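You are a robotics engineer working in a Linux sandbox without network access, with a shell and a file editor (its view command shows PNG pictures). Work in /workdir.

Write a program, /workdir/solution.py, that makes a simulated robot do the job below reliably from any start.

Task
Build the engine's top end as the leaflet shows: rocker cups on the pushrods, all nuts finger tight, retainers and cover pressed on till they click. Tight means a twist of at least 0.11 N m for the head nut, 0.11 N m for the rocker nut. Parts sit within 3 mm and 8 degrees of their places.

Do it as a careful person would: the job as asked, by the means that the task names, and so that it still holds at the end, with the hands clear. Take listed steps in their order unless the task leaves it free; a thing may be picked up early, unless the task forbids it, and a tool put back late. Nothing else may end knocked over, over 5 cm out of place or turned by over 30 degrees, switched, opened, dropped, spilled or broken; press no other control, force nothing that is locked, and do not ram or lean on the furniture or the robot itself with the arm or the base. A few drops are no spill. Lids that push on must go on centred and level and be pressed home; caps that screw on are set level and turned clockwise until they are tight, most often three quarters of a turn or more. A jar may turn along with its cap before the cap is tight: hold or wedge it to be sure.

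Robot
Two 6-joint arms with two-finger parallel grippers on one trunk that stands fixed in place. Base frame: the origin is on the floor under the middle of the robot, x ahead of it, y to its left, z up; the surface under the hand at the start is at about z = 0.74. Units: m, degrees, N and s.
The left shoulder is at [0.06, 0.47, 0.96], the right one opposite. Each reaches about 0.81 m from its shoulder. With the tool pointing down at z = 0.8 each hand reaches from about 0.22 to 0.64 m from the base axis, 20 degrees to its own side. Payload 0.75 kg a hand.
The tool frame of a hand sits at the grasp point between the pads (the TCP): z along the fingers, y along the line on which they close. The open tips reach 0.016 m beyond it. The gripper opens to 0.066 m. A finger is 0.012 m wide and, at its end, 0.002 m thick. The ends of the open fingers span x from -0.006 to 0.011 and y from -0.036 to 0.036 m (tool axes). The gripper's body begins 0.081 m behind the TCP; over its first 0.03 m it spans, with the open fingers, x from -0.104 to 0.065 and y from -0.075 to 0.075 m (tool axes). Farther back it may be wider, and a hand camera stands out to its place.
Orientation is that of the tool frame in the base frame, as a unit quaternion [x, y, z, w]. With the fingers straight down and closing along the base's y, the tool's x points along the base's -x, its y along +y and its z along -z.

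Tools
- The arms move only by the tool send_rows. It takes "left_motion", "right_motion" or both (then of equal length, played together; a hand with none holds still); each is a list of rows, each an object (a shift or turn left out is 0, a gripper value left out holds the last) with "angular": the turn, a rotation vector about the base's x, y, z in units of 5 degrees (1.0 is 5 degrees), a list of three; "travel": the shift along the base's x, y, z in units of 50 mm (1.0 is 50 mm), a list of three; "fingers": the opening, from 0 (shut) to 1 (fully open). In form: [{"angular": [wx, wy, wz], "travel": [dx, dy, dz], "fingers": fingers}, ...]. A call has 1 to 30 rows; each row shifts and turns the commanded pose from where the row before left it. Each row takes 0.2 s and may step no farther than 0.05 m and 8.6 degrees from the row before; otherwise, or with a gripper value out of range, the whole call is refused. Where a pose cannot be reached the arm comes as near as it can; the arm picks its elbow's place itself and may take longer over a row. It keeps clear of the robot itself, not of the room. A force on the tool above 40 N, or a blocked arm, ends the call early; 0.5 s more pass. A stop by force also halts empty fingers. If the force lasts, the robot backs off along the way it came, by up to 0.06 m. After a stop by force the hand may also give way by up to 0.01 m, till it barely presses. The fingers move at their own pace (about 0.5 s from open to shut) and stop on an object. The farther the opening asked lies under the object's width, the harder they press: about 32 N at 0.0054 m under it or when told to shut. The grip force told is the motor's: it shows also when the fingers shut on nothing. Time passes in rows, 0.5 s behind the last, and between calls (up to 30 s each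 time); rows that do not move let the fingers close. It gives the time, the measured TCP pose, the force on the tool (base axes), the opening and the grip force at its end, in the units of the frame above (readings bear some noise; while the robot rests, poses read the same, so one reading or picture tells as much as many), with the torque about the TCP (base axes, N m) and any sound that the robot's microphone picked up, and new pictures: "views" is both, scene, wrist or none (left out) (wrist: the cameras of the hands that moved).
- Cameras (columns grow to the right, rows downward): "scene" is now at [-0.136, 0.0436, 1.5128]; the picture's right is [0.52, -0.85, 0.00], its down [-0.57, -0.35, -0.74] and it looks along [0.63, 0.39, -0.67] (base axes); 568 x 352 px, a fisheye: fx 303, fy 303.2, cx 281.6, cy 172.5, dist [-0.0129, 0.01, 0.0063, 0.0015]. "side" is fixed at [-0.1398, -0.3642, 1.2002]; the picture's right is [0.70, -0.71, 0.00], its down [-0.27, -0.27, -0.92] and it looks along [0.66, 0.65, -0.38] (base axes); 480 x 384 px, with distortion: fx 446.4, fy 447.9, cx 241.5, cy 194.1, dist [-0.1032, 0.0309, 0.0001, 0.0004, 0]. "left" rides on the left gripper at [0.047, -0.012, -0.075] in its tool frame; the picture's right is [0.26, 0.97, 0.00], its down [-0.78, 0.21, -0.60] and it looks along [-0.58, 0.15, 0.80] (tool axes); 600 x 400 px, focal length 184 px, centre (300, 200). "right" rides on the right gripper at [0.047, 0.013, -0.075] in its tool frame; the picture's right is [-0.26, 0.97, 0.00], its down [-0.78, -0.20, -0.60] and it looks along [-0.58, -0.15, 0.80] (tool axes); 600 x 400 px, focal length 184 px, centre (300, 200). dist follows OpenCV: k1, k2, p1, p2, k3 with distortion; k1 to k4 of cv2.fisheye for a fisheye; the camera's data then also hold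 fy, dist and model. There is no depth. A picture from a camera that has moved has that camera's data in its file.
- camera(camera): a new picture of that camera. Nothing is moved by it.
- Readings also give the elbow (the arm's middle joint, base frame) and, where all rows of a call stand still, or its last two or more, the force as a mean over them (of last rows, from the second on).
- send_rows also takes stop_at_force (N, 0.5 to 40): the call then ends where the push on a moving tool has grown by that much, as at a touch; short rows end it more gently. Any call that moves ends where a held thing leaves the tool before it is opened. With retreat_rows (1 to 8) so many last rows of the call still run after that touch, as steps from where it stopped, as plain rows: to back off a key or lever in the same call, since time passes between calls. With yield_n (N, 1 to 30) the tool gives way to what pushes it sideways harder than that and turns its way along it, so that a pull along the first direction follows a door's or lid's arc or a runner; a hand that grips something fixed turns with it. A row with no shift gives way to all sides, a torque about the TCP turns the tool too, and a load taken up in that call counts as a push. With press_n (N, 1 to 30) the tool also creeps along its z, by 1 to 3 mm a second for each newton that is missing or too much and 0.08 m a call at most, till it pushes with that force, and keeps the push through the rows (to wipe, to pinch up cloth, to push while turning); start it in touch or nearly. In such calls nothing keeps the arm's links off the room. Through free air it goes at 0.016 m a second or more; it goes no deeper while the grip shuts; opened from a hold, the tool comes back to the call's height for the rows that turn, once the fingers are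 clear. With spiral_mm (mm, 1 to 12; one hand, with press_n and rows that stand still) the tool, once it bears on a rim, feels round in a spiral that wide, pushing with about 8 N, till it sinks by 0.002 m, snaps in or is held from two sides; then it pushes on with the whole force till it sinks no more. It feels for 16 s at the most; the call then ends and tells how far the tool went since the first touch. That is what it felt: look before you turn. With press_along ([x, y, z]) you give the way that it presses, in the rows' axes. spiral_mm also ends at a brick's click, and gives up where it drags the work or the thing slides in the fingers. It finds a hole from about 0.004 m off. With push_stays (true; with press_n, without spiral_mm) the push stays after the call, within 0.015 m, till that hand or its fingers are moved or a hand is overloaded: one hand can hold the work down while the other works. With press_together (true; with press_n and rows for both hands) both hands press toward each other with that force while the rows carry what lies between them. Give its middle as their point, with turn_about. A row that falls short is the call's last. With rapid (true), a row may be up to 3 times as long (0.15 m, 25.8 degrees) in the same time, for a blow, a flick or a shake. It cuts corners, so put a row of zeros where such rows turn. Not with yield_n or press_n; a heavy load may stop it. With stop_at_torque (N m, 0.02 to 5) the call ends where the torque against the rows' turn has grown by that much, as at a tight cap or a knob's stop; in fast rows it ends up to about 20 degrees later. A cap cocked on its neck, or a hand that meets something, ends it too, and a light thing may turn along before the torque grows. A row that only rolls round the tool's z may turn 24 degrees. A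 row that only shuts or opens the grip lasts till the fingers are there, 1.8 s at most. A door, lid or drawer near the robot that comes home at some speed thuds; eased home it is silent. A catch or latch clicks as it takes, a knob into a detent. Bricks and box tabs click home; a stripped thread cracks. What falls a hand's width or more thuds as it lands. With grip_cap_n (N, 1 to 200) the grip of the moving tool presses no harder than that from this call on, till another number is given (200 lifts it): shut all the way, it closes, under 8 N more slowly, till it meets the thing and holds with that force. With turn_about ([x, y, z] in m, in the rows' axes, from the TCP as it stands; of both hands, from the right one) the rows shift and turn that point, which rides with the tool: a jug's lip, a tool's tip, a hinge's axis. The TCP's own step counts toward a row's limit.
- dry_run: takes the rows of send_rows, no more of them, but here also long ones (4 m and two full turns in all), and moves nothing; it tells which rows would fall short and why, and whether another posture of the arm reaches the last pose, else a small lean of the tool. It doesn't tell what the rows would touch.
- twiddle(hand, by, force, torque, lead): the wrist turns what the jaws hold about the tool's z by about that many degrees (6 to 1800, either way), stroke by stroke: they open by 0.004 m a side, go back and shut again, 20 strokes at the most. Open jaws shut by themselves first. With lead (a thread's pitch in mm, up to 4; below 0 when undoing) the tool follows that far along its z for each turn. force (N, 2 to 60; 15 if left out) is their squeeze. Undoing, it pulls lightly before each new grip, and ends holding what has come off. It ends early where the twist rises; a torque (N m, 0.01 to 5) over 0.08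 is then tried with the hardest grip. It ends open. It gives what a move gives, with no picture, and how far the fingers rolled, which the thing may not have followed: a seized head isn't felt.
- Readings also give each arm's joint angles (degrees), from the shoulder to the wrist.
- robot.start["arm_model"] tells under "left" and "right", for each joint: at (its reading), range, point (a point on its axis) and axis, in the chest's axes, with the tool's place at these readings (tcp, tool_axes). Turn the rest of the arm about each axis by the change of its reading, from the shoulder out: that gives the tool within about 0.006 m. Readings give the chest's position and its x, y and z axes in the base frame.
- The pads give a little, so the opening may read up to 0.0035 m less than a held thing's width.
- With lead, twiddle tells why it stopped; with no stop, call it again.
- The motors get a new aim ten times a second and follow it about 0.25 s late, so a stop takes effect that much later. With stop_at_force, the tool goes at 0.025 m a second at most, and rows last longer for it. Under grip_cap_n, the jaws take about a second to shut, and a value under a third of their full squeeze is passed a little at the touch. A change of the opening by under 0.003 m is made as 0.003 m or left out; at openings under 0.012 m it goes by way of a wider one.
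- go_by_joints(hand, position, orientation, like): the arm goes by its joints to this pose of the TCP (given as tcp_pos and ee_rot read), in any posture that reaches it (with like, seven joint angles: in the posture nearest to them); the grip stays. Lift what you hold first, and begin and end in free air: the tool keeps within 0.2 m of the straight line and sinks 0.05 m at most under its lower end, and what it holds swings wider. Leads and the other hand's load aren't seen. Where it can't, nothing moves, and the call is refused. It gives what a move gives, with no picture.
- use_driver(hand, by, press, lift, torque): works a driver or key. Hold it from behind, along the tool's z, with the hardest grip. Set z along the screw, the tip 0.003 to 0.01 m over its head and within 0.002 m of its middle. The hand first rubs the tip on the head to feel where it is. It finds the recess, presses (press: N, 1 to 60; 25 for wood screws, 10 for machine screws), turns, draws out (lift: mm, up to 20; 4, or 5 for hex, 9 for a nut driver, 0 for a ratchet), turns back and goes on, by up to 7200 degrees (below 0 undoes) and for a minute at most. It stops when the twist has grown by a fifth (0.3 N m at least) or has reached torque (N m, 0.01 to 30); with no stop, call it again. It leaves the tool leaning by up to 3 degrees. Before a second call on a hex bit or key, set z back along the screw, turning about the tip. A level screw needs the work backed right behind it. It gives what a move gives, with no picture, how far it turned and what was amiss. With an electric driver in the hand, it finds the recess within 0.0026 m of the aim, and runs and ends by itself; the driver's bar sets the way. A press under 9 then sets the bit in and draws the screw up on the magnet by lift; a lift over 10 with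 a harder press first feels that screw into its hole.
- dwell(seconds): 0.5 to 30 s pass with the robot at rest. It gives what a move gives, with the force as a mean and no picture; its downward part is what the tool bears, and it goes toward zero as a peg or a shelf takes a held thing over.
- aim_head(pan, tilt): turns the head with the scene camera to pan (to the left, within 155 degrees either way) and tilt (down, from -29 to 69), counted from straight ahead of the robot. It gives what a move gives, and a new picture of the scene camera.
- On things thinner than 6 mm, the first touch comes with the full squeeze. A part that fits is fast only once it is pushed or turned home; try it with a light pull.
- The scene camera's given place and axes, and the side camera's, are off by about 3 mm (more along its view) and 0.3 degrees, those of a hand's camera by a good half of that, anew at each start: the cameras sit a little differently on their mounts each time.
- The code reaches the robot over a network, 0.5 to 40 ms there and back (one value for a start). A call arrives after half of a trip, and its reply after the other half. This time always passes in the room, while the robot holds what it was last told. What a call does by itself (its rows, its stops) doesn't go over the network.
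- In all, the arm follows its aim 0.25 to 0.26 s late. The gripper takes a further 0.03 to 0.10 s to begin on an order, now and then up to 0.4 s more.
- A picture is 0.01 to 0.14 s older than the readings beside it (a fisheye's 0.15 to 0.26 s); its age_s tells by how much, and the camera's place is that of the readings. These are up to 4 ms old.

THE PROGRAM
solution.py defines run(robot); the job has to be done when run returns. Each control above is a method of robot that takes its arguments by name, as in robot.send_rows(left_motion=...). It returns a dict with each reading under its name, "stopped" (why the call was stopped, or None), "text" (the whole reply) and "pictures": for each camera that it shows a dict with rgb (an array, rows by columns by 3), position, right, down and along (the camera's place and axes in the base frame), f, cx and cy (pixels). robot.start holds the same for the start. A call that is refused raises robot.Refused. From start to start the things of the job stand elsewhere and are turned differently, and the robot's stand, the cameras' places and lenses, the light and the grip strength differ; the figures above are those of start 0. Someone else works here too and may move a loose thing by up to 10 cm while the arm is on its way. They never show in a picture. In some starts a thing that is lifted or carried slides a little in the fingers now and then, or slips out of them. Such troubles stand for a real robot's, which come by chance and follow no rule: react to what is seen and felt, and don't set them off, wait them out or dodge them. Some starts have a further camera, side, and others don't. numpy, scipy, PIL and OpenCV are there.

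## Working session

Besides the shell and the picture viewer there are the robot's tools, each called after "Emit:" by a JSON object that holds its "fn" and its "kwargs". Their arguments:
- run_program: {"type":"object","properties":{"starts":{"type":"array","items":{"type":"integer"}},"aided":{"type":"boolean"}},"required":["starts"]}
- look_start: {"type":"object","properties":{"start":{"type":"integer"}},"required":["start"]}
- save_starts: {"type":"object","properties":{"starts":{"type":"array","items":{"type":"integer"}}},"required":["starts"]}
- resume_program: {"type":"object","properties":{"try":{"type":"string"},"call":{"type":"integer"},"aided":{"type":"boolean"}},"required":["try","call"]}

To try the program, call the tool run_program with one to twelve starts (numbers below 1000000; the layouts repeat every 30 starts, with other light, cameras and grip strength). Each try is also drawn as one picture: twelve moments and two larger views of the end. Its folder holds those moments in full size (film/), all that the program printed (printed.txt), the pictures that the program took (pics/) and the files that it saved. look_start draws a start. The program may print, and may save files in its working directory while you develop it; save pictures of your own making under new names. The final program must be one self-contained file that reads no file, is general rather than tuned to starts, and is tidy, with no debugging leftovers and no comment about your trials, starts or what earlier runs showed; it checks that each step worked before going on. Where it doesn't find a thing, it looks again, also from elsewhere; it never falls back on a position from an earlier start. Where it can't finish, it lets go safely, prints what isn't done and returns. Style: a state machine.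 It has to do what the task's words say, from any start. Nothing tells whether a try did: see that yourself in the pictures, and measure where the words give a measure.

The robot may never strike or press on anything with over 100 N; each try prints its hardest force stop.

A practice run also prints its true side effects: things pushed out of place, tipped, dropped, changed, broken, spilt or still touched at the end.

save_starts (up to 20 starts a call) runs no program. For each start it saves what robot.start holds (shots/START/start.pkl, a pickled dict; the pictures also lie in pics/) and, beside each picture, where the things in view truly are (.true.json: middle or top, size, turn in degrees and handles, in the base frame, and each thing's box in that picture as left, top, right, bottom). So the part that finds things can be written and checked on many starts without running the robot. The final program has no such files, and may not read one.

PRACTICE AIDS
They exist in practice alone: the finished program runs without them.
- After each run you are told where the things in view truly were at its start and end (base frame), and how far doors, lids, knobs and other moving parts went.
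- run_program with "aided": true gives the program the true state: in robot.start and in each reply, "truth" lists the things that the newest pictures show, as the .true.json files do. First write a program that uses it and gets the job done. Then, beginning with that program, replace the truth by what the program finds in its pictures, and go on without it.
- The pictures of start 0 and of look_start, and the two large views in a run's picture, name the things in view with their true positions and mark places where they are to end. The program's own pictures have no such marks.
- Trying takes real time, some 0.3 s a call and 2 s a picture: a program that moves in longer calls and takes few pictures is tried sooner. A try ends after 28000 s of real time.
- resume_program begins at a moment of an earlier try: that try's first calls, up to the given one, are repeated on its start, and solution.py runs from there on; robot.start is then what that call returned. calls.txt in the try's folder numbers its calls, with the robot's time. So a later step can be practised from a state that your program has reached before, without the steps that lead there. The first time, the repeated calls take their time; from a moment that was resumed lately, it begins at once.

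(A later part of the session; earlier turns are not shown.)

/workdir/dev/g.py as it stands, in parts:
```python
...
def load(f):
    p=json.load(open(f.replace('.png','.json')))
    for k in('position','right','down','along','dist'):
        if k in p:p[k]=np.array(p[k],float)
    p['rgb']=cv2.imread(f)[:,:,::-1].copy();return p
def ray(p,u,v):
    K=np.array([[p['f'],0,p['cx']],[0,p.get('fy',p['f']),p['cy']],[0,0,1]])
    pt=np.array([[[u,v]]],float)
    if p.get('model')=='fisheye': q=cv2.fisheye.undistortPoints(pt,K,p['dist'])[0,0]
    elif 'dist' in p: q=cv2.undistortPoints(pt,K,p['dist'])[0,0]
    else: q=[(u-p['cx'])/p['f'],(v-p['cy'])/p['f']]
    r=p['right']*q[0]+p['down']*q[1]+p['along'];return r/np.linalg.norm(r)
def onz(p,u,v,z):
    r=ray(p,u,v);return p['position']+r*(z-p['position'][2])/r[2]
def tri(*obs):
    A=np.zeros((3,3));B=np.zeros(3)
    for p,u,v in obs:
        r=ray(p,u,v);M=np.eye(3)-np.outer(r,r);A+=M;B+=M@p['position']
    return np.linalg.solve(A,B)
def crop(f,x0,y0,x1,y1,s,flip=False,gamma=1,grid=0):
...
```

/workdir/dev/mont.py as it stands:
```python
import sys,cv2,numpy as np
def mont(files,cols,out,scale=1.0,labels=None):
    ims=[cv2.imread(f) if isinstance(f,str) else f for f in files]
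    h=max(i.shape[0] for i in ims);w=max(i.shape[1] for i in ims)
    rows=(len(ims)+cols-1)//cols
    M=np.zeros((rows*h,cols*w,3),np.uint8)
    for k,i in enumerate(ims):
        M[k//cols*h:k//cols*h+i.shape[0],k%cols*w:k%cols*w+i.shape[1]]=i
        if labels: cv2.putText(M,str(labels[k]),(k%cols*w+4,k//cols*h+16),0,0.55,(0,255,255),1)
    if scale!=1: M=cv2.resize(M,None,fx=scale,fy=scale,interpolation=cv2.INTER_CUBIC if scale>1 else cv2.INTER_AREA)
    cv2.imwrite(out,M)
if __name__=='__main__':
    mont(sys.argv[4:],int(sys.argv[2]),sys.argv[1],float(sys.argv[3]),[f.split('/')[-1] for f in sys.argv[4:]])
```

View /workdir/tmp/m.png

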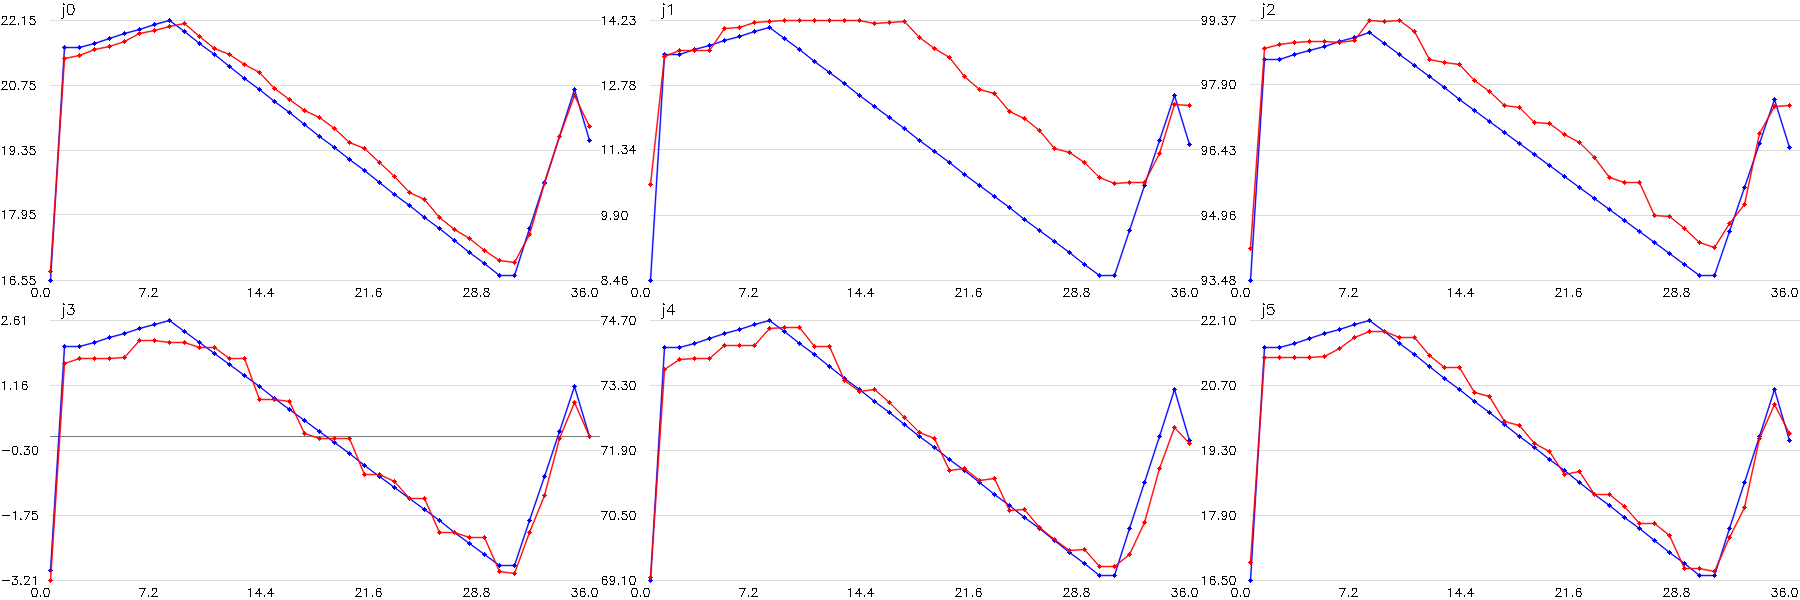

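```bash
cd /workdir/dev && python3 - <<'E'
from g import *
import collections
names=collections.Counter()
loc=collections.defaultdict(list)
for i in range(30):
    t=json.load(open(f'../shots/{i}/pics/000_scene.true.json'))['things']
    d=pickle.load(open(f'../shots/{i}/start.pkl','rb'))
    for x in t: names[x['name']]+=1
    hn=np.array([x['centre'] for x in t if x['name']=='head nut'])[:,:2]
    u=hn[-1]-hn[0];u/=np.linalg.norm(u);v=np.array([-u[1],u[0]]);o=hn.mean(0)
    s=''
    for x in t:
        c=np.array(x['centre'])
        if 'gasket' in x['name'] or 'cylinder' in x['name'] or 'cover' in x['name']: continue
        l=np.array([(c[:2]-o)@u,(c[:2]-o)@v]);loc[(x['name'],int(round(l[0]/0.03)),int(round(l[1]/0.03)))].append(np.r_[l,c[2],np.hypot(c[0]-.06,c[1]-.47),np.hypot(c[0]-.06,c[1]+.47)])
    g=[x for x in t if 'gasket' in x['name']][0];h=[x for x in t if 'cylinder' in x['name']][0]
    print(i,len(d['pictures']),o.round(3),round(np.degrees(np.arctan2(u[1],u[0])),1),g['centre'],g['yaw'],h['centre'],h['yaw'],d['pictures']['left']['f'],d['left_tcp_pos'],d['right_tcp_pos'])
print(names)
for k,v in sorted(loc.items()):
    v=np.array(v);print(k,len(v),v[:,:3].mean(0),v[:,:2].std(0),'L',v[:,3].min().round(3),np.median(v[:,3]).round(3),v[:,3].max().round(3),'R',v[:,4].min().round(3),v[:,4].max().round(3))
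E
```

```text
0 4 [0.366 0.072] -111.3 [0.355, 0.532, 0.755] -76.0 [0.53, 0.536, 0.784] -76.0 184.4 [0.339, 0.2458, 1.0671] [0.3506, -0.0447, 1.0053]
1 4 [0.376 0.068] -116.0 [0.357, 0.589, 0.755] -86.0 [0.526, 0.541, 0.784] -101.0 184.4 [0.3566, 0.2842, 1.0749] [0.2871, -0.0409, 1.0403]
2 4 [0.314 0.128] -108.1 [0.33, 0.576, 0.755] -113.0 [0.505, 0.534, 0.784] -65.0 184.4 [0.35, 0.3728, 1.1082] [0.3537, -0.0089, 1.004]
3 4 [0.378 0.045] -83.1 [0.433, 0.564, 0.755] -105.0 [0.593, 0.566, 0.784] -87.0 184.4 [0.2998, 0.1886, 1.0871] [0.3421, -0.089, 1.0047]
4 4 [0.328 0.117] -93.0 [0.322, 0.485, 0.755] -121.0 [0.529, 0.512, 0.784] -83.0 184.4 [0.3526, 0.3145, 1.0737] [0.3509, -0.0437, 1.0038]
5 4 [0.337 0.113] -109.9 [0.295, 0.498, 0.755] -93.0 [0.499, 0.54, 0.784] -83.0 184.4 [0.3433, 0.239, 1.0384] [0.2871, -0.0404, 1.0524]
6 4 [0.359 0.093] -109.5 [0.325, 0.543, 0.755] -105.0 [0.494, 0.54, 0.784] -111.0 184.4 [0.3432, 0.2402, 1.1001] [0.3525, -0.0276, 1.0039]
7 4 [0.342 0.099] -98.6 [0.311, 0.476, 0.755] -107.0 [0.518, 0.572, 0.784] -63.0 184.4 [0.3437, 0.325, 1.0471] [0.3538, -0.0037, 1.004]
8 4 [0.326 0.072] -79.1 [0.299, 0.494, 0.755] -81.0 [0.51, 0.552, 0.784] -122.0 184.4 [0.3168, 0.3243, 1.1247] [0.2874, -0.0393, 1.0724]
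9 4 [0.315 0.112] -94.0 [0.337, 0.532, 0.755] -55.0 [0.524, 0.567, 0.784] -90.0 184.4 [0.3518, 0.3231, 1.04] [0.2894, 0.0078, 1.0047]
10 4 [0.384 0.057] -98.9 [0.326, 0.508, 0.755] -66.0 [0.514, 0.572, 0.784] -114.0 184.4 [0.3336, 0.2523, 1.0364] [0.2865, -0.0468, 1.0583]
11 4 [0.376 0.055] -105.6 [0.355, 0.565, 0.755] -94.0 [0.526, 0.578, 0.784] -75.0 184.4 [0.29, 0.204, 1.1219] [0.3445, -0.0817, 1.0047]
12 4 [0.304 0.098] -96.6 [0.242, 0.54, 0.755] -92.0 [0.431, 0.635, 0.784] -98.0 184.4 [0.3105, 0.3312, 1.1194] [0.2901, -0.0191, 1.0644]
13 4 [0.306 0.112] -88.0 [0.326, 0.496, 0.755] -74.0 [0.527, 0.561, 0.784] -75.0 184.4 [0.3097, 0.282, 1.0965] [0.3531, -0.025, 1.0044]
14 4 [0.339 0.069] -89.3 [0.383, 0.55, 0.755] -68.0 [0.555, 0.559, 0.784] -97.0 184.4 [0.4055, 0.3598, 1.0792] [0.2867, -0.0426, 1.0756]
15 4 [0.357 0.052] -86.4 [0.313, 0.544, 0.755] -74.0 [0.538, 0.57, 0.784] -88.0 184.4 [0.4286, 0.3435, 1.0734] [0.3511, -0.0436, 1.0049]
16 4 [0.362 0.091] -104.4 [0.305, 0.578, 0.755] -102.0 [0.511, 0.569, 0.784] -99.0 184.4 [0.3209, 0.2694, 1.0821] [0.2877, -0.0378, 1.0545]
17 4 [0.341 0.122] -101.9 [0.309, 0.468, 0.755] -93.0 [0.496, 0.524, 0.784] -117.0 184.4 [0.2834, 0.2128, 1.1208] [0.353, -0.0228, 1.0039]
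18 4 [0.329 0.101] -93.6 [0.354, 0.516, 0.755] -96.0 [0.522, 0.561, 0.784] -83.0 184.4 [0.3923, 0.4021, 1.0675] [0.2895, 0.0046, 1.0045]
19 4 [0.32  0.122] -113.3 [0.307, 0.561, 0.755] -104.0 [0.496, 0.571, 0.784] -72.0 184.4 [0.3441, 0.3536, 1.1348] [0.2854, -0.0498, 1.0443]
20 4 [0.296 0.11 ] -102.3 [0.324, 0.546, 0.755] -93.0 [0.494, 0.545, 0.784] -107.0 184.4 [0.3228, 0.2666, 1.1179] [0.2895, 0.0044, 1.0042]
21 4 [0.317 0.095] -92.0 [0.319, 0.517, 0.755] -104.0 [0.471, 0.555, 0.784] -90.0 184.4 [0.346, 0.3654, 1.1087] [0.2895, 0.0054, 1.0045]
22 4 [0.372 0.002] -62.8 [0.326, 0.478, 0.755] -117.0 [0.517, 0.503, 0.784] -94.0 184.4 [0.3627, 0.3301, 1.0985] [0.3461, -0.0728, 1.0051]
23 4 [0.344 0.077] -83.0 [0.374, 0.55, 0.755] -67.0 [0.6, 0.523, 0.784] -91.0 184.4 [0.3389, 0.245, 1.0523] [0.2896, 0.0008, 1.0039]
24 4 [0.37  0.093] -119.2 [0.315, 0.583, 0.755] -75.0 [0.511, 0.574, 0.784] -66.0 184.4 [0.4488, 0.3927, 1.0477] [0.3472, -0.0696, 1.005]
25 4 [0.377 0.056] -87.7 [0.417, 0.518, 0.755] -60.0 [0.576, 0.526, 0.784] -86.0 184.4 [0.3467, 0.2349, 1.0424] [0.3443, -0.0799, 1.0274]
26 4 [0.342 0.032] -63.7 [0.317, 0.505, 0.755] -110.0 [0.504, 0.586, 0.784] -94.0 184.4 [0.3449, 0.3392, 1.09] [0.3541, -0.0068, 1.0043]
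27 4 [0.345 0.103] -92.0 [0.308, 0.519, 0.755] -108.0 [0.53, 0.575, 0.784] -82.0 184.4 [0.3424, 0.3419, 1.1106] [0.2873, -0.0394, 1.0719]
28 4 [0.371 0.1  ] -113.9 [0.307, 0.458, 0.755] -85.0 [0.537, 0.531, 0.784] -74.0 184.4 [0.341, 0.2426, 1.0873] [0.3527, -0.0288, 1.0042]
29 4 [0.367 0.105] -116.3 [0.306, 0.553, 0.755] -100.0 [0.537, 0.537, 0.784] -96.0 184.4 [0.3324, 0.2544, 1.1146] [0.2835, -0.0587, 1.0638]
Counter({'head nut': 120, 'valve spring': 60, 'engine pushrod': 60, 'rocker arm': 60, 'locating dowel': 55, 'spring retainer': 34, 'rocker nut': 31, 'copper head gasket': 30, 'cylinder head': 30})
('engine pushrod', 1, 6) 30 [0.0331 0.1799 0.805 ] [0.0005 0.0004] L 0.574 0.626 0.69 R 0.631 0.717
('engine pushrod', 3, 6) 30 [0.088 0.18  0.805] [0.0004 0.0004] L 0.614 0.659 0.72 R 0.581 0.7
('head nut', -3, 0) 30 [-0.0869  0.      0.761 ] [0.0002 0.0001] L 0.364 0.416 0.48 R 0.613 0.741
('head nut', -1, 0) 30 [-0.029  0.     0.761] [0.0002 0.0002] L 0.41 0.462 0.534 R 0.581 0.684
('head nut', 1, 0) 30 [ 0.029 -0.     0.761] [0.0002 0.0002] L 0.443 0.496 0.592 R 0.552 0.627
('head nut', 3, 0) 30 [0.087 0.    0.761] [0.0002 0.0001] L 0.481 0.531 0.649 R 0.529 0.571
('locating dowel', -3, 6) 28 [-0.0869  0.1801  0.76  ] [0.0006 0.0003] L 0.492 0.558 0.641 R 0.75 0.804
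('locating dowel', -1, 6) 27 [-0.037   0.1799  0.76  ] [0.0005 0.0003] L 0.528 0.584 0.658 R 0.702 0.761
('rocker arm', 1, 3) 30 [0.0231 0.0918 0.757 ] [0.0004 0.0003] L 0.507 0.557 0.61 R 0.615 0.664
('rocker arm', 2, 3) 30 [0.068  0.0916 0.757 ] [0.0004 0.0004] L 0.539 0.59 0.646 R 0.571 0.626
('rocker nut', 4, 2) 1 [0.1097 0.0601 0.757 ] [0. 0.] L 0.618 0.618 0.618 R 0.524 0.524
('rocker nut', 4, 4) 30 [0.11  0.12  0.757] [0.0004 0.0004] L 0.587 0.637 0.694 R 0.539 0.636
('spring retainer', -3, 2) 30 [-0.0869  0.0601  0.754 ] [0.0004 0.0003] L 0.405 0.461 0.538 R 0.663 0.755
('spring retainer', -1, 2) 4 [-0.037  0.06   0.754] [0.0005 0.0003] L 0.452 0.502 0.552 R 0.668 0.7
('valve spring', -3, 4) 30 [-0.0868  0.1201  0.761 ] [0.0005 0.0003] L 0.45 0.51 0.596 R 0.714 0.775
('valve spring', -1, 4) 30 [-0.037  0.12   0.761] [0.0005 0.0003] L 0.483 0.538 0.609 R 0.68 0.73
```

```bash
cd /workdir/dev && python3 - <<'E'
from g import *
fs=sorted(glob.glob('../runs/006_start0/pics/*left.png'))[1:]
print([f[-12:-9] for f in fs])
mont([crop(f,0,100,600,400,.8,True) for f in fs],4,'../tmp/m.png',labels=[f[-12:-9] for f in fs])
E
```

```text
['258', '259', '260', '261', '263', '264', '265', '266', '267', '269', '270', '271', '272', '273', '275', '276', '278', '279', '280', '281', '283', '284', '285', '287', '289', '290', '291', '292', '293', '294', '297', '299', '300', '301', '302', '303', '305']
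```

View /workdir/tmp/m.png

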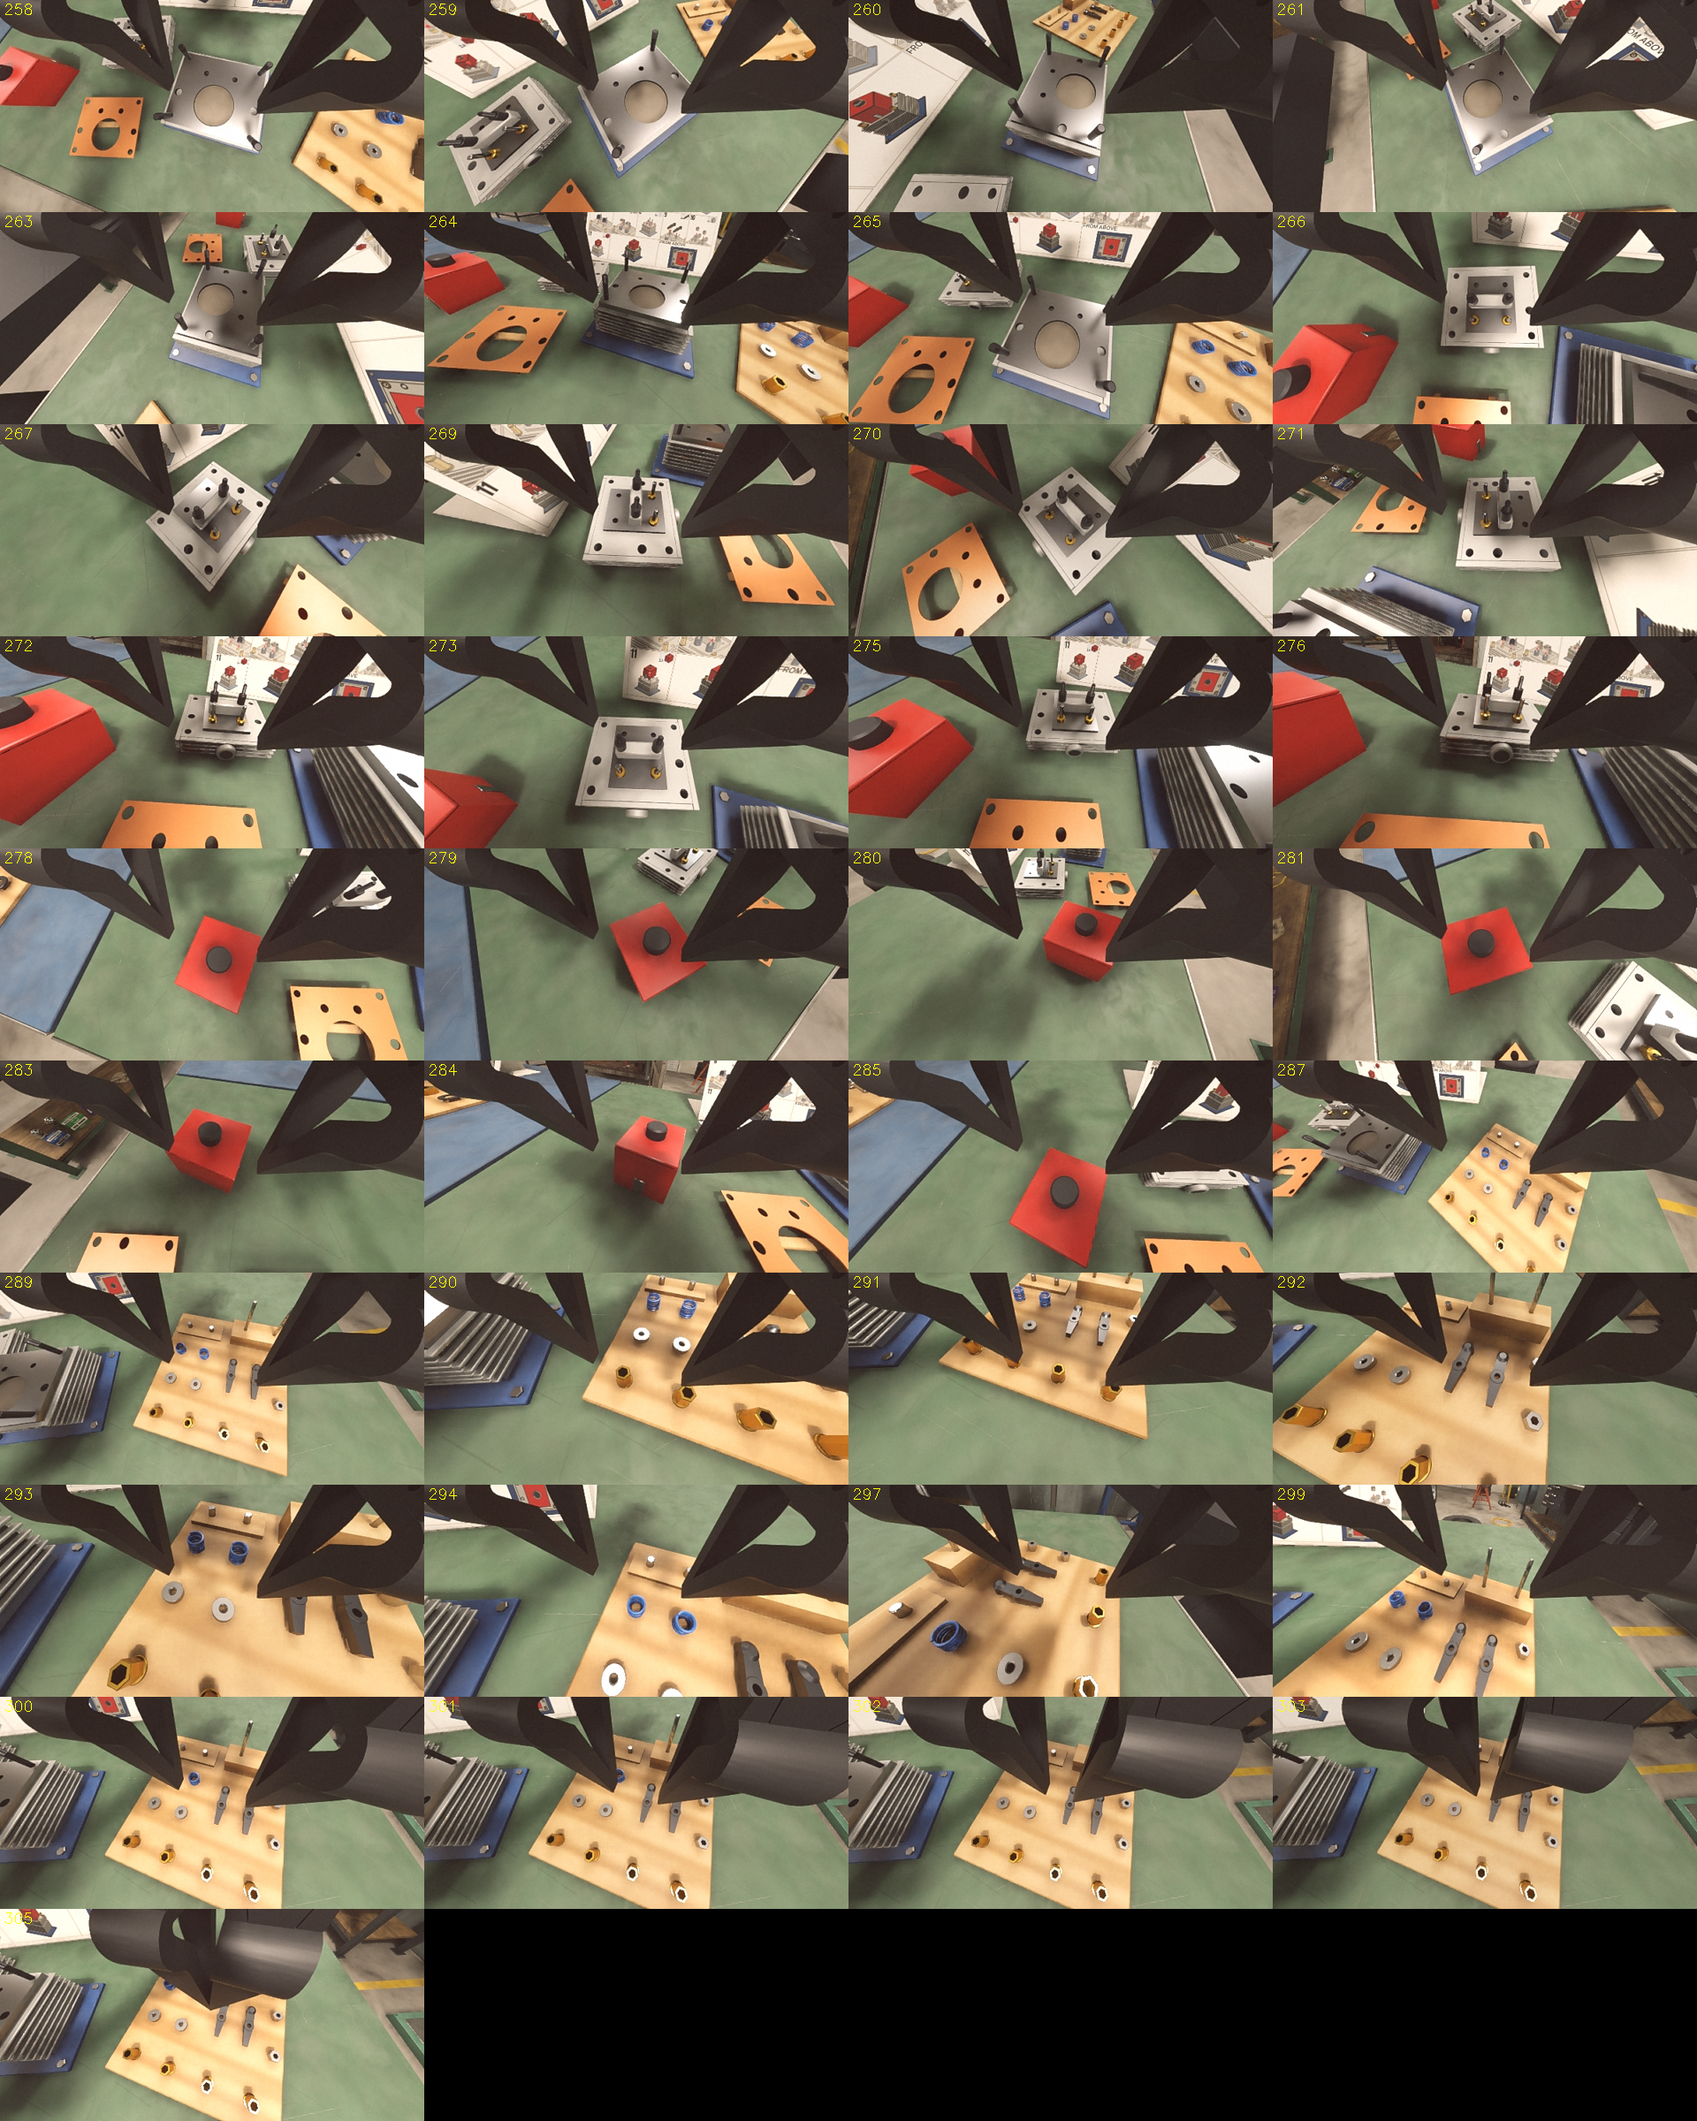

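```bash
cd /workdir/dev && python3 - <<'E'
from g import *
A='../runs/006_start0/pics/%03d_left.png'
B='../runs/004_start0/pics/%03d_left.png'
mont([crop(B%15,180,10,450,220,3.4,grid=20),crop(A%265,150,0,420,220,3.4,grid=20),crop(A%273,200,30,400,210,4.5,grid=20),crop(A%276,220,110,390,270,5.2,grid=20,gamma=.7)],2,'../tmp/m.png')
E
```

```text
(no output)
```

View /workdir/tmp/m.png

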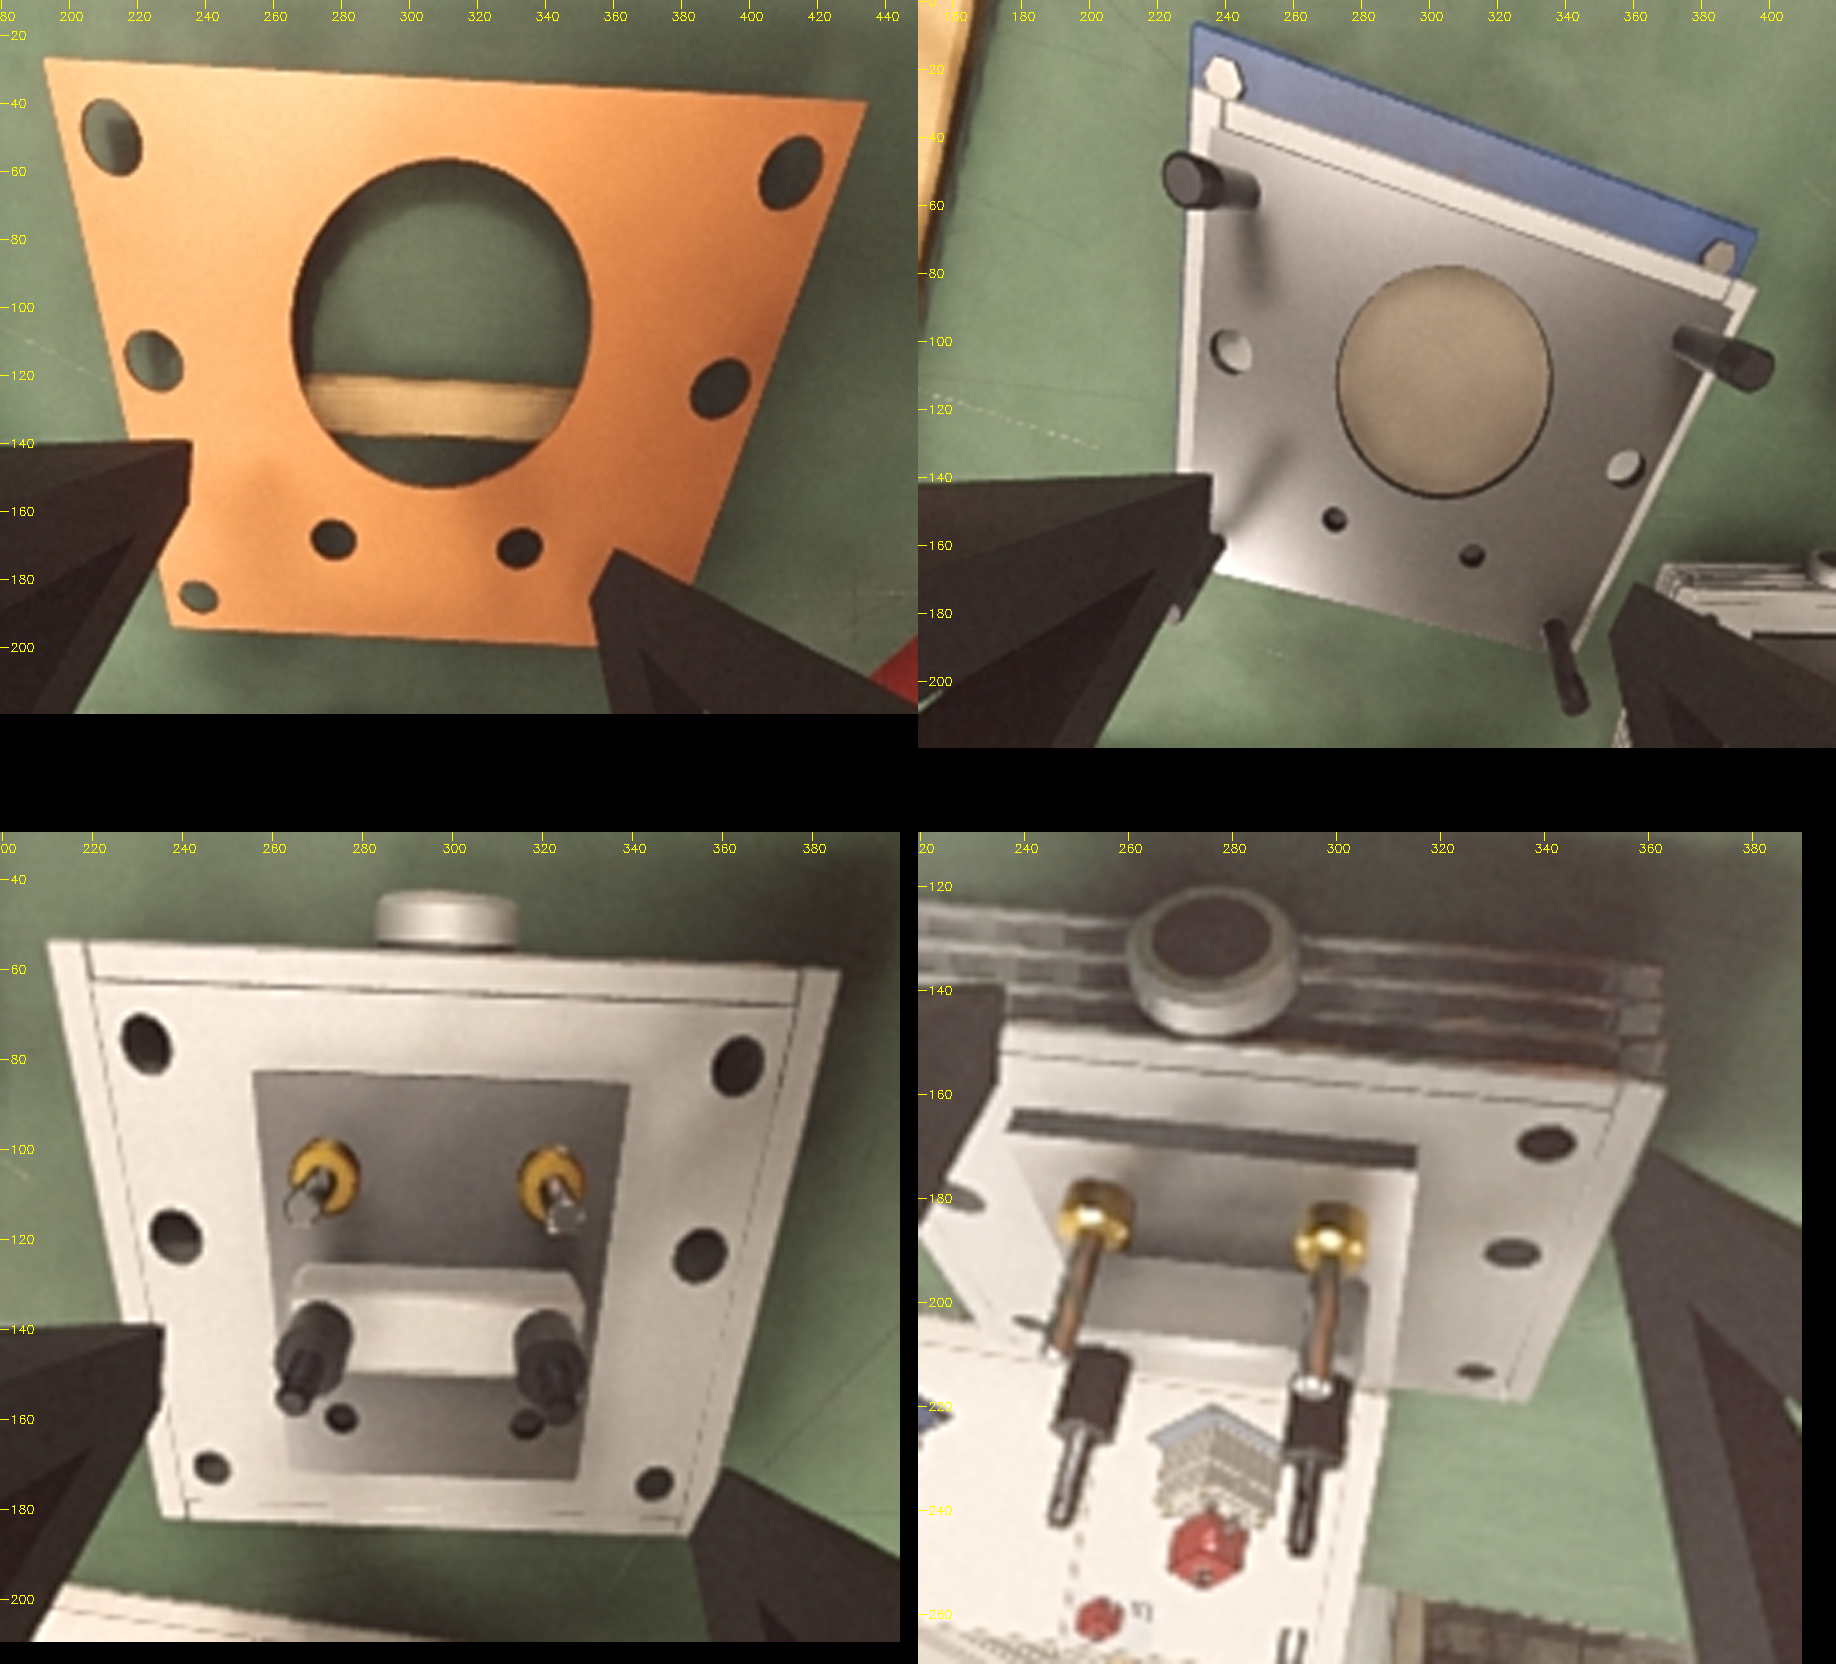

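```bash
cd /workdir/dev && cat >> g.py <<'E'
KH=np.array([[184.4,0,299.5],[0,184.4,199.5],[0,0,1]])
def px(o,s): return lambda u,v:(o[0]+u/s-.5,o[1]+v/s-.5)
def pnp(X,U):
    ok,r,t=cv2.solvePnP(np.array(X,float),np.array(U,float),KH,None,flags=cv2.SOLVEPNP_SQPNP)
    ok,r,t=cv2.solvePnP(np.array(X,float),np.array(U,float),KH,None,r,t,True)
    R=cv2.Rodrigues(r)[0];e=cv2.projectPoints(np.array(X,float),r,t,KH,None)[0][:,0]-U
    print('pnp rms',np.sqrt((e**2).mean()),'cam',-R.T@t[:,0])
    return dict(position=-R.T@t[:,0],right=R[0],down=R[1],along=R[2],f=184.4,cx=299.5,cy=199.5)
def onxy(p,u,v,x,y):
    r=ray(p,u,v);o=p['position'];t=(np.array([x,y])-o[:2])@r[:2]/(r[:2]@r[:2]);return o+t*r
def ony(p,u,v,y):
    r=ray(p,u,v);o=p['position'];return o+r*(y-o[1])/r[1]
E
python3 - <<'E'
from g import *
np.set_printoptions(precision=1)
f=px((180,10),3.4)
h=lambda a:np.r_[a,1]
c=np.cross(np.cross(h((867,101)),h((695,580))),np.cross(h((172,625)),h((595,646))));c=c[:2]/c[2]
P=pnp([[62,-52,0],[-62,-52,0],[62,52,0],[-62,52,0]],[f(45,58),f(867,101),f(172,625),f(*c)])
for n,u in dict(s1=(112,137),s2=(791,173),d1=(154,360),d2=(720,388),s3=(199,596),p1=(333,539),p2=(519,548),bl=(291,320),br=(592,320),bt=(450,158),bb=(436,488),s1a=(81,130),s1b=(143,144),d1a=(124,354),d1b=(184,367),p1a=(310,538),p1b=(357,540),w1=(440,378),w2=(440,436)).items():print(n,onz(P,*f(*u),0))
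E
```

```text
pnp rms 0.2012988392401485 cam [  3.6 -39.6 126.9]
s1 [ 54.1 -43.1   0. ]
s2 [-54.1 -42.9   0. ]
d1 [ 54.1 -10.1   0. ]
d2 [-53.9 -10.1   0. ]
s3 [53.9 42.8  0. ]
p1 [21.1 25.8  0. ]
p2 [-20.7  25.8   0. ]
bl [ 27.5 -18.1   0. ]
br [-27.1 -20.6   0. ]
bt [  0.3 -42.6   0. ]
bb [-1.2 12.6  0. ]
s1a [ 58.9 -43.8   0. ]
s1b [ 49.4 -42.4  -0. ]
d1a [ 59.6 -10.9   0. ]
d1b [48.6 -9.1  0. ]
p1a [26.3 25.9  0. ]
p1b [15.7 25.8  0. ]
w1 [-0.4 -9.4  0. ]
w2 [-1.2  1.6  0. ]
```

```bash
cd /workdir/dev && python3 - <<'E'
from g import *
np.set_printoptions(precision=1)
f0=px((150,0),3.4);f=lambda u,v:f0(u-918,v)
P=pnp([[54,-10,0],[-54,-10,0],[21,26,0],[-21,26,0],[54,-43,0],[-54,-43,0],[-54,43,0]],[f(1232,351),f(1625,468),f(1334,519),f(1472,555),f(1243,191),f(1688,342),f(1553,631)])
for n,u in dict(c1=(1211,128),c2=(1733,312),c3=(1570,660),b1=(1337,375),b2=(1553,385),b3=(1447,265),b4=(1443,498),d1=(1211,346),d2=(1253,357),p1=(1321,517),p2=(1347,521),st1=(1247,170),st2=(1240,210)).items():print(n,onz(P,*f(*u),0))
print('studtop',onxy(P,*f(1188,179),54,-43),onxy(P,*f(1752,370),-54,-43),onxy(P,*f(1575,703),-54,43))
for z in(-3,-6):print('fin',onz(P,*f(1194,87),z),onz(P,*f(1757,289),z))
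for z in(-64,-72,-80):print('base',onz(P,*f(1197,24),z),onz(P,*f(1757,232),z),onz(P,*f(1224,78),z),onz(P,*f(1719,257),z))
print('HEAD')
f0=px((200,30),4.5);f=lambda u,v:f0(u,v-832)
P=pnp([[54,-10,0],[-54,-10,0],[54,43,0],[-54,43,0],[54,-43,0],[-54,-43,0]],[f(176,1236),f(701,1255),f(212,1468),f(655,1483),f(146,1044),f(738,1066)])
for n,u in dict(c1=(92,977),c2=(797,1006),f1=(48,941),f2=(839,971),f3=(163,1517),f4=(686,1536),h1=(121,1040),h2=(172,1048),d1=(150,1232),d2=(202,1240)).items():print(n,onz(P,*f(*u),0))
for z in(4,6):print('plate',[onz(P,*f(*u),z) for u in((253,1072),(630,1085),(290,1470),(577,1480),(341,1418),(527,1424),(326,1417),(357,1419))])
f0=px((220,110),5.2);f2=lambda u,v:f0(u-918,v-832)
Q=pnp([[-54,-10,0],[-54,43,0],[-54,-43,0],[-62,-52,0],[54,-10,0],[54,43,0]],[f2(1512,1252),f2(1475,1372),f2(1546,1143),f2(1613,1109),f2(955,1197),f2(1030,1323)])
for n,a,b in(('plate',(630,1085),(1417,1168)),('plate',(253,1072),(1007,1131)),('vtop',(564,1217),(1312,1386)),('vtop',(303,1208),(1052,1355)),('guide top',(553,1186),(1330,1250)),('stud top',(561,1410),(1300,1550)),('stud top',(295,1400),(1059,1520)),('collar top',(554,1368),(1315,1458)),('ped',(584,1293),(1367,1370)),('fin',(839,971),(1664,1087))):print(n,tri((P,*f(*a)),(Q,*f2(*b))))
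print(ony(Q,*f2(1210,938),-64),ony(Q,*f2(1125,945),-64),[ony(Q,*f2(*u),-59) for u in((1662,968),(1662,1003),(1663,1043),(1664,1078))])
E
python3 - <<'E'
import sys;sys.path.insert(0,'/workdir/dev')
from g import *
A='../runs/006_start0/pics/%03d_left.png'
mont([crop(A%290,170,120,380,330,4.2,True,grid=20),crop(A%292,190,120,440,370,3.6,True,grid=20),crop(A%297,80,150,370,400,3.1,True,grid=20),crop(A%284,240,150,400,320,5,True,grid=20,gamma=.7)],2,'../tmp/m.png')
E
```

```text
pnp rms 0.35168966262816614 cam [  8.1 -49.3 174.6]
c1 [ 61.9 -51.7   0. ]
c2 [-61.5 -51.3   0. ]
c3 [-64.   52.5   0. ]
b1 [ 27.2 -11.9   0. ]
b2 [-26.5 -24.7   0. ]
b3 [  6.8 -42.    0. ]
b4 [-7.8 11.3  0. ]
d1 [59.  -9.8  0. ]
d2 [ 48.5 -10.2   0. ]
p1 [24.7 26.6 -0. ]
p2 [17.2 25.7  0. ]
st1 [ 53.7 -46.8   0. ]
st2 [ 54.5 -39.3   0. ]
studtop [ 54.  -43.4  36.4] [-54.  -43.3  40.5] [-54.8  42.5  38.9]
fin [ 66.7 -57.4  -3. ] [-65.5 -57.1  -3. ]
fin [ 67.7 -57.6  -6. ] [-66.8 -57.2  -6. ]
base [ 86.7 -73.1 -64. ] [-82.5 -72.8 -64. ] [ 78.8 -64.3 -64. ] [-74.8 -64.1 -64. ]
base [ 89.4 -73.9 -72. ] [-85.5 -73.6 -72. ] [ 81.1 -64.8 -72. ] [-77.6 -64.6 -72. ]
base [ 92.  -74.7 -80. ] [-88.6 -74.4 -80. ] [ 83.5 -65.3 -80. ] [-80.3 -65.  -80. ]
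HEAD
pnp rms 0.05721284489227328 cam [ -3.6 -53.  180.4]
c1 [ 61.7 -52.5   0. ]
c2 [-62.2 -52.1   0. ]
f1 [ 68.2 -57.2   0. ]
f2 [-68.1 -57.2   0. ]
f3 [68.4 57.4  0. ]
f4 [-64.5  57.8   0. ]
h1 [ 58.5 -43.4   0. ]
h2 [ 49.4 -42.5   0. ]
d1 [ 59.2 -10.7   0. ]
d2 [48.8 -9.5  0. ]
plate [array([ 34.1, -39.5,   4. ]), array([-34.1, -39.7,   4. ]), array([34.2, 40.7,  4. ]), array([-34.2,  40.8,   4. ]), array([21.4, 27. ,  4. ]), array([-21.1,  26.9,   4. ]), array([24.8, 26.9,  4. ]), array([17.7, 27.1,  4. ])]
plate [array([ 33.7, -39.7,   6. ]), array([-33.7, -39.8,   6. ]), array([33.7, 39.6,  6. ]), array([-33.9,  39.7,   6. ]), array([21.1, 26.1,  6. ]), array([-20.9,  26. ,   6. ]), array([24.5, 26. ,  6. ]), array([17.5, 26.2,  6. ])]
pnp rms 0.09745345219746673 cam [ -31.5 -163.3   99. ]
plate [-46.7  42.8 -52.2]
plate [ 51.8  33.9 -42.7]
vtop [-25.2  45.6  10.8]
vtop [31.2 41.8 12.3]
guide top [-26.7  62.7 -35.9]
stud top [-24.9  69.1  43.3]
stud top [29.  66.1 43.7]
collar top [-26.3  80.5  16.4]
ped [-36.8  79.9 -10.8]
fin [-101.8   19.6  -68.6]
[  0.5 -64.  -15.5] [ 12.8 -64.  -12.5] [array([-68.4, -59. , -23.1]), array([-68. , -59. , -15.5]), array([-67.8, -59. ,  -7.3]), array([-67.6, -59. ,  -0.5])]
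```

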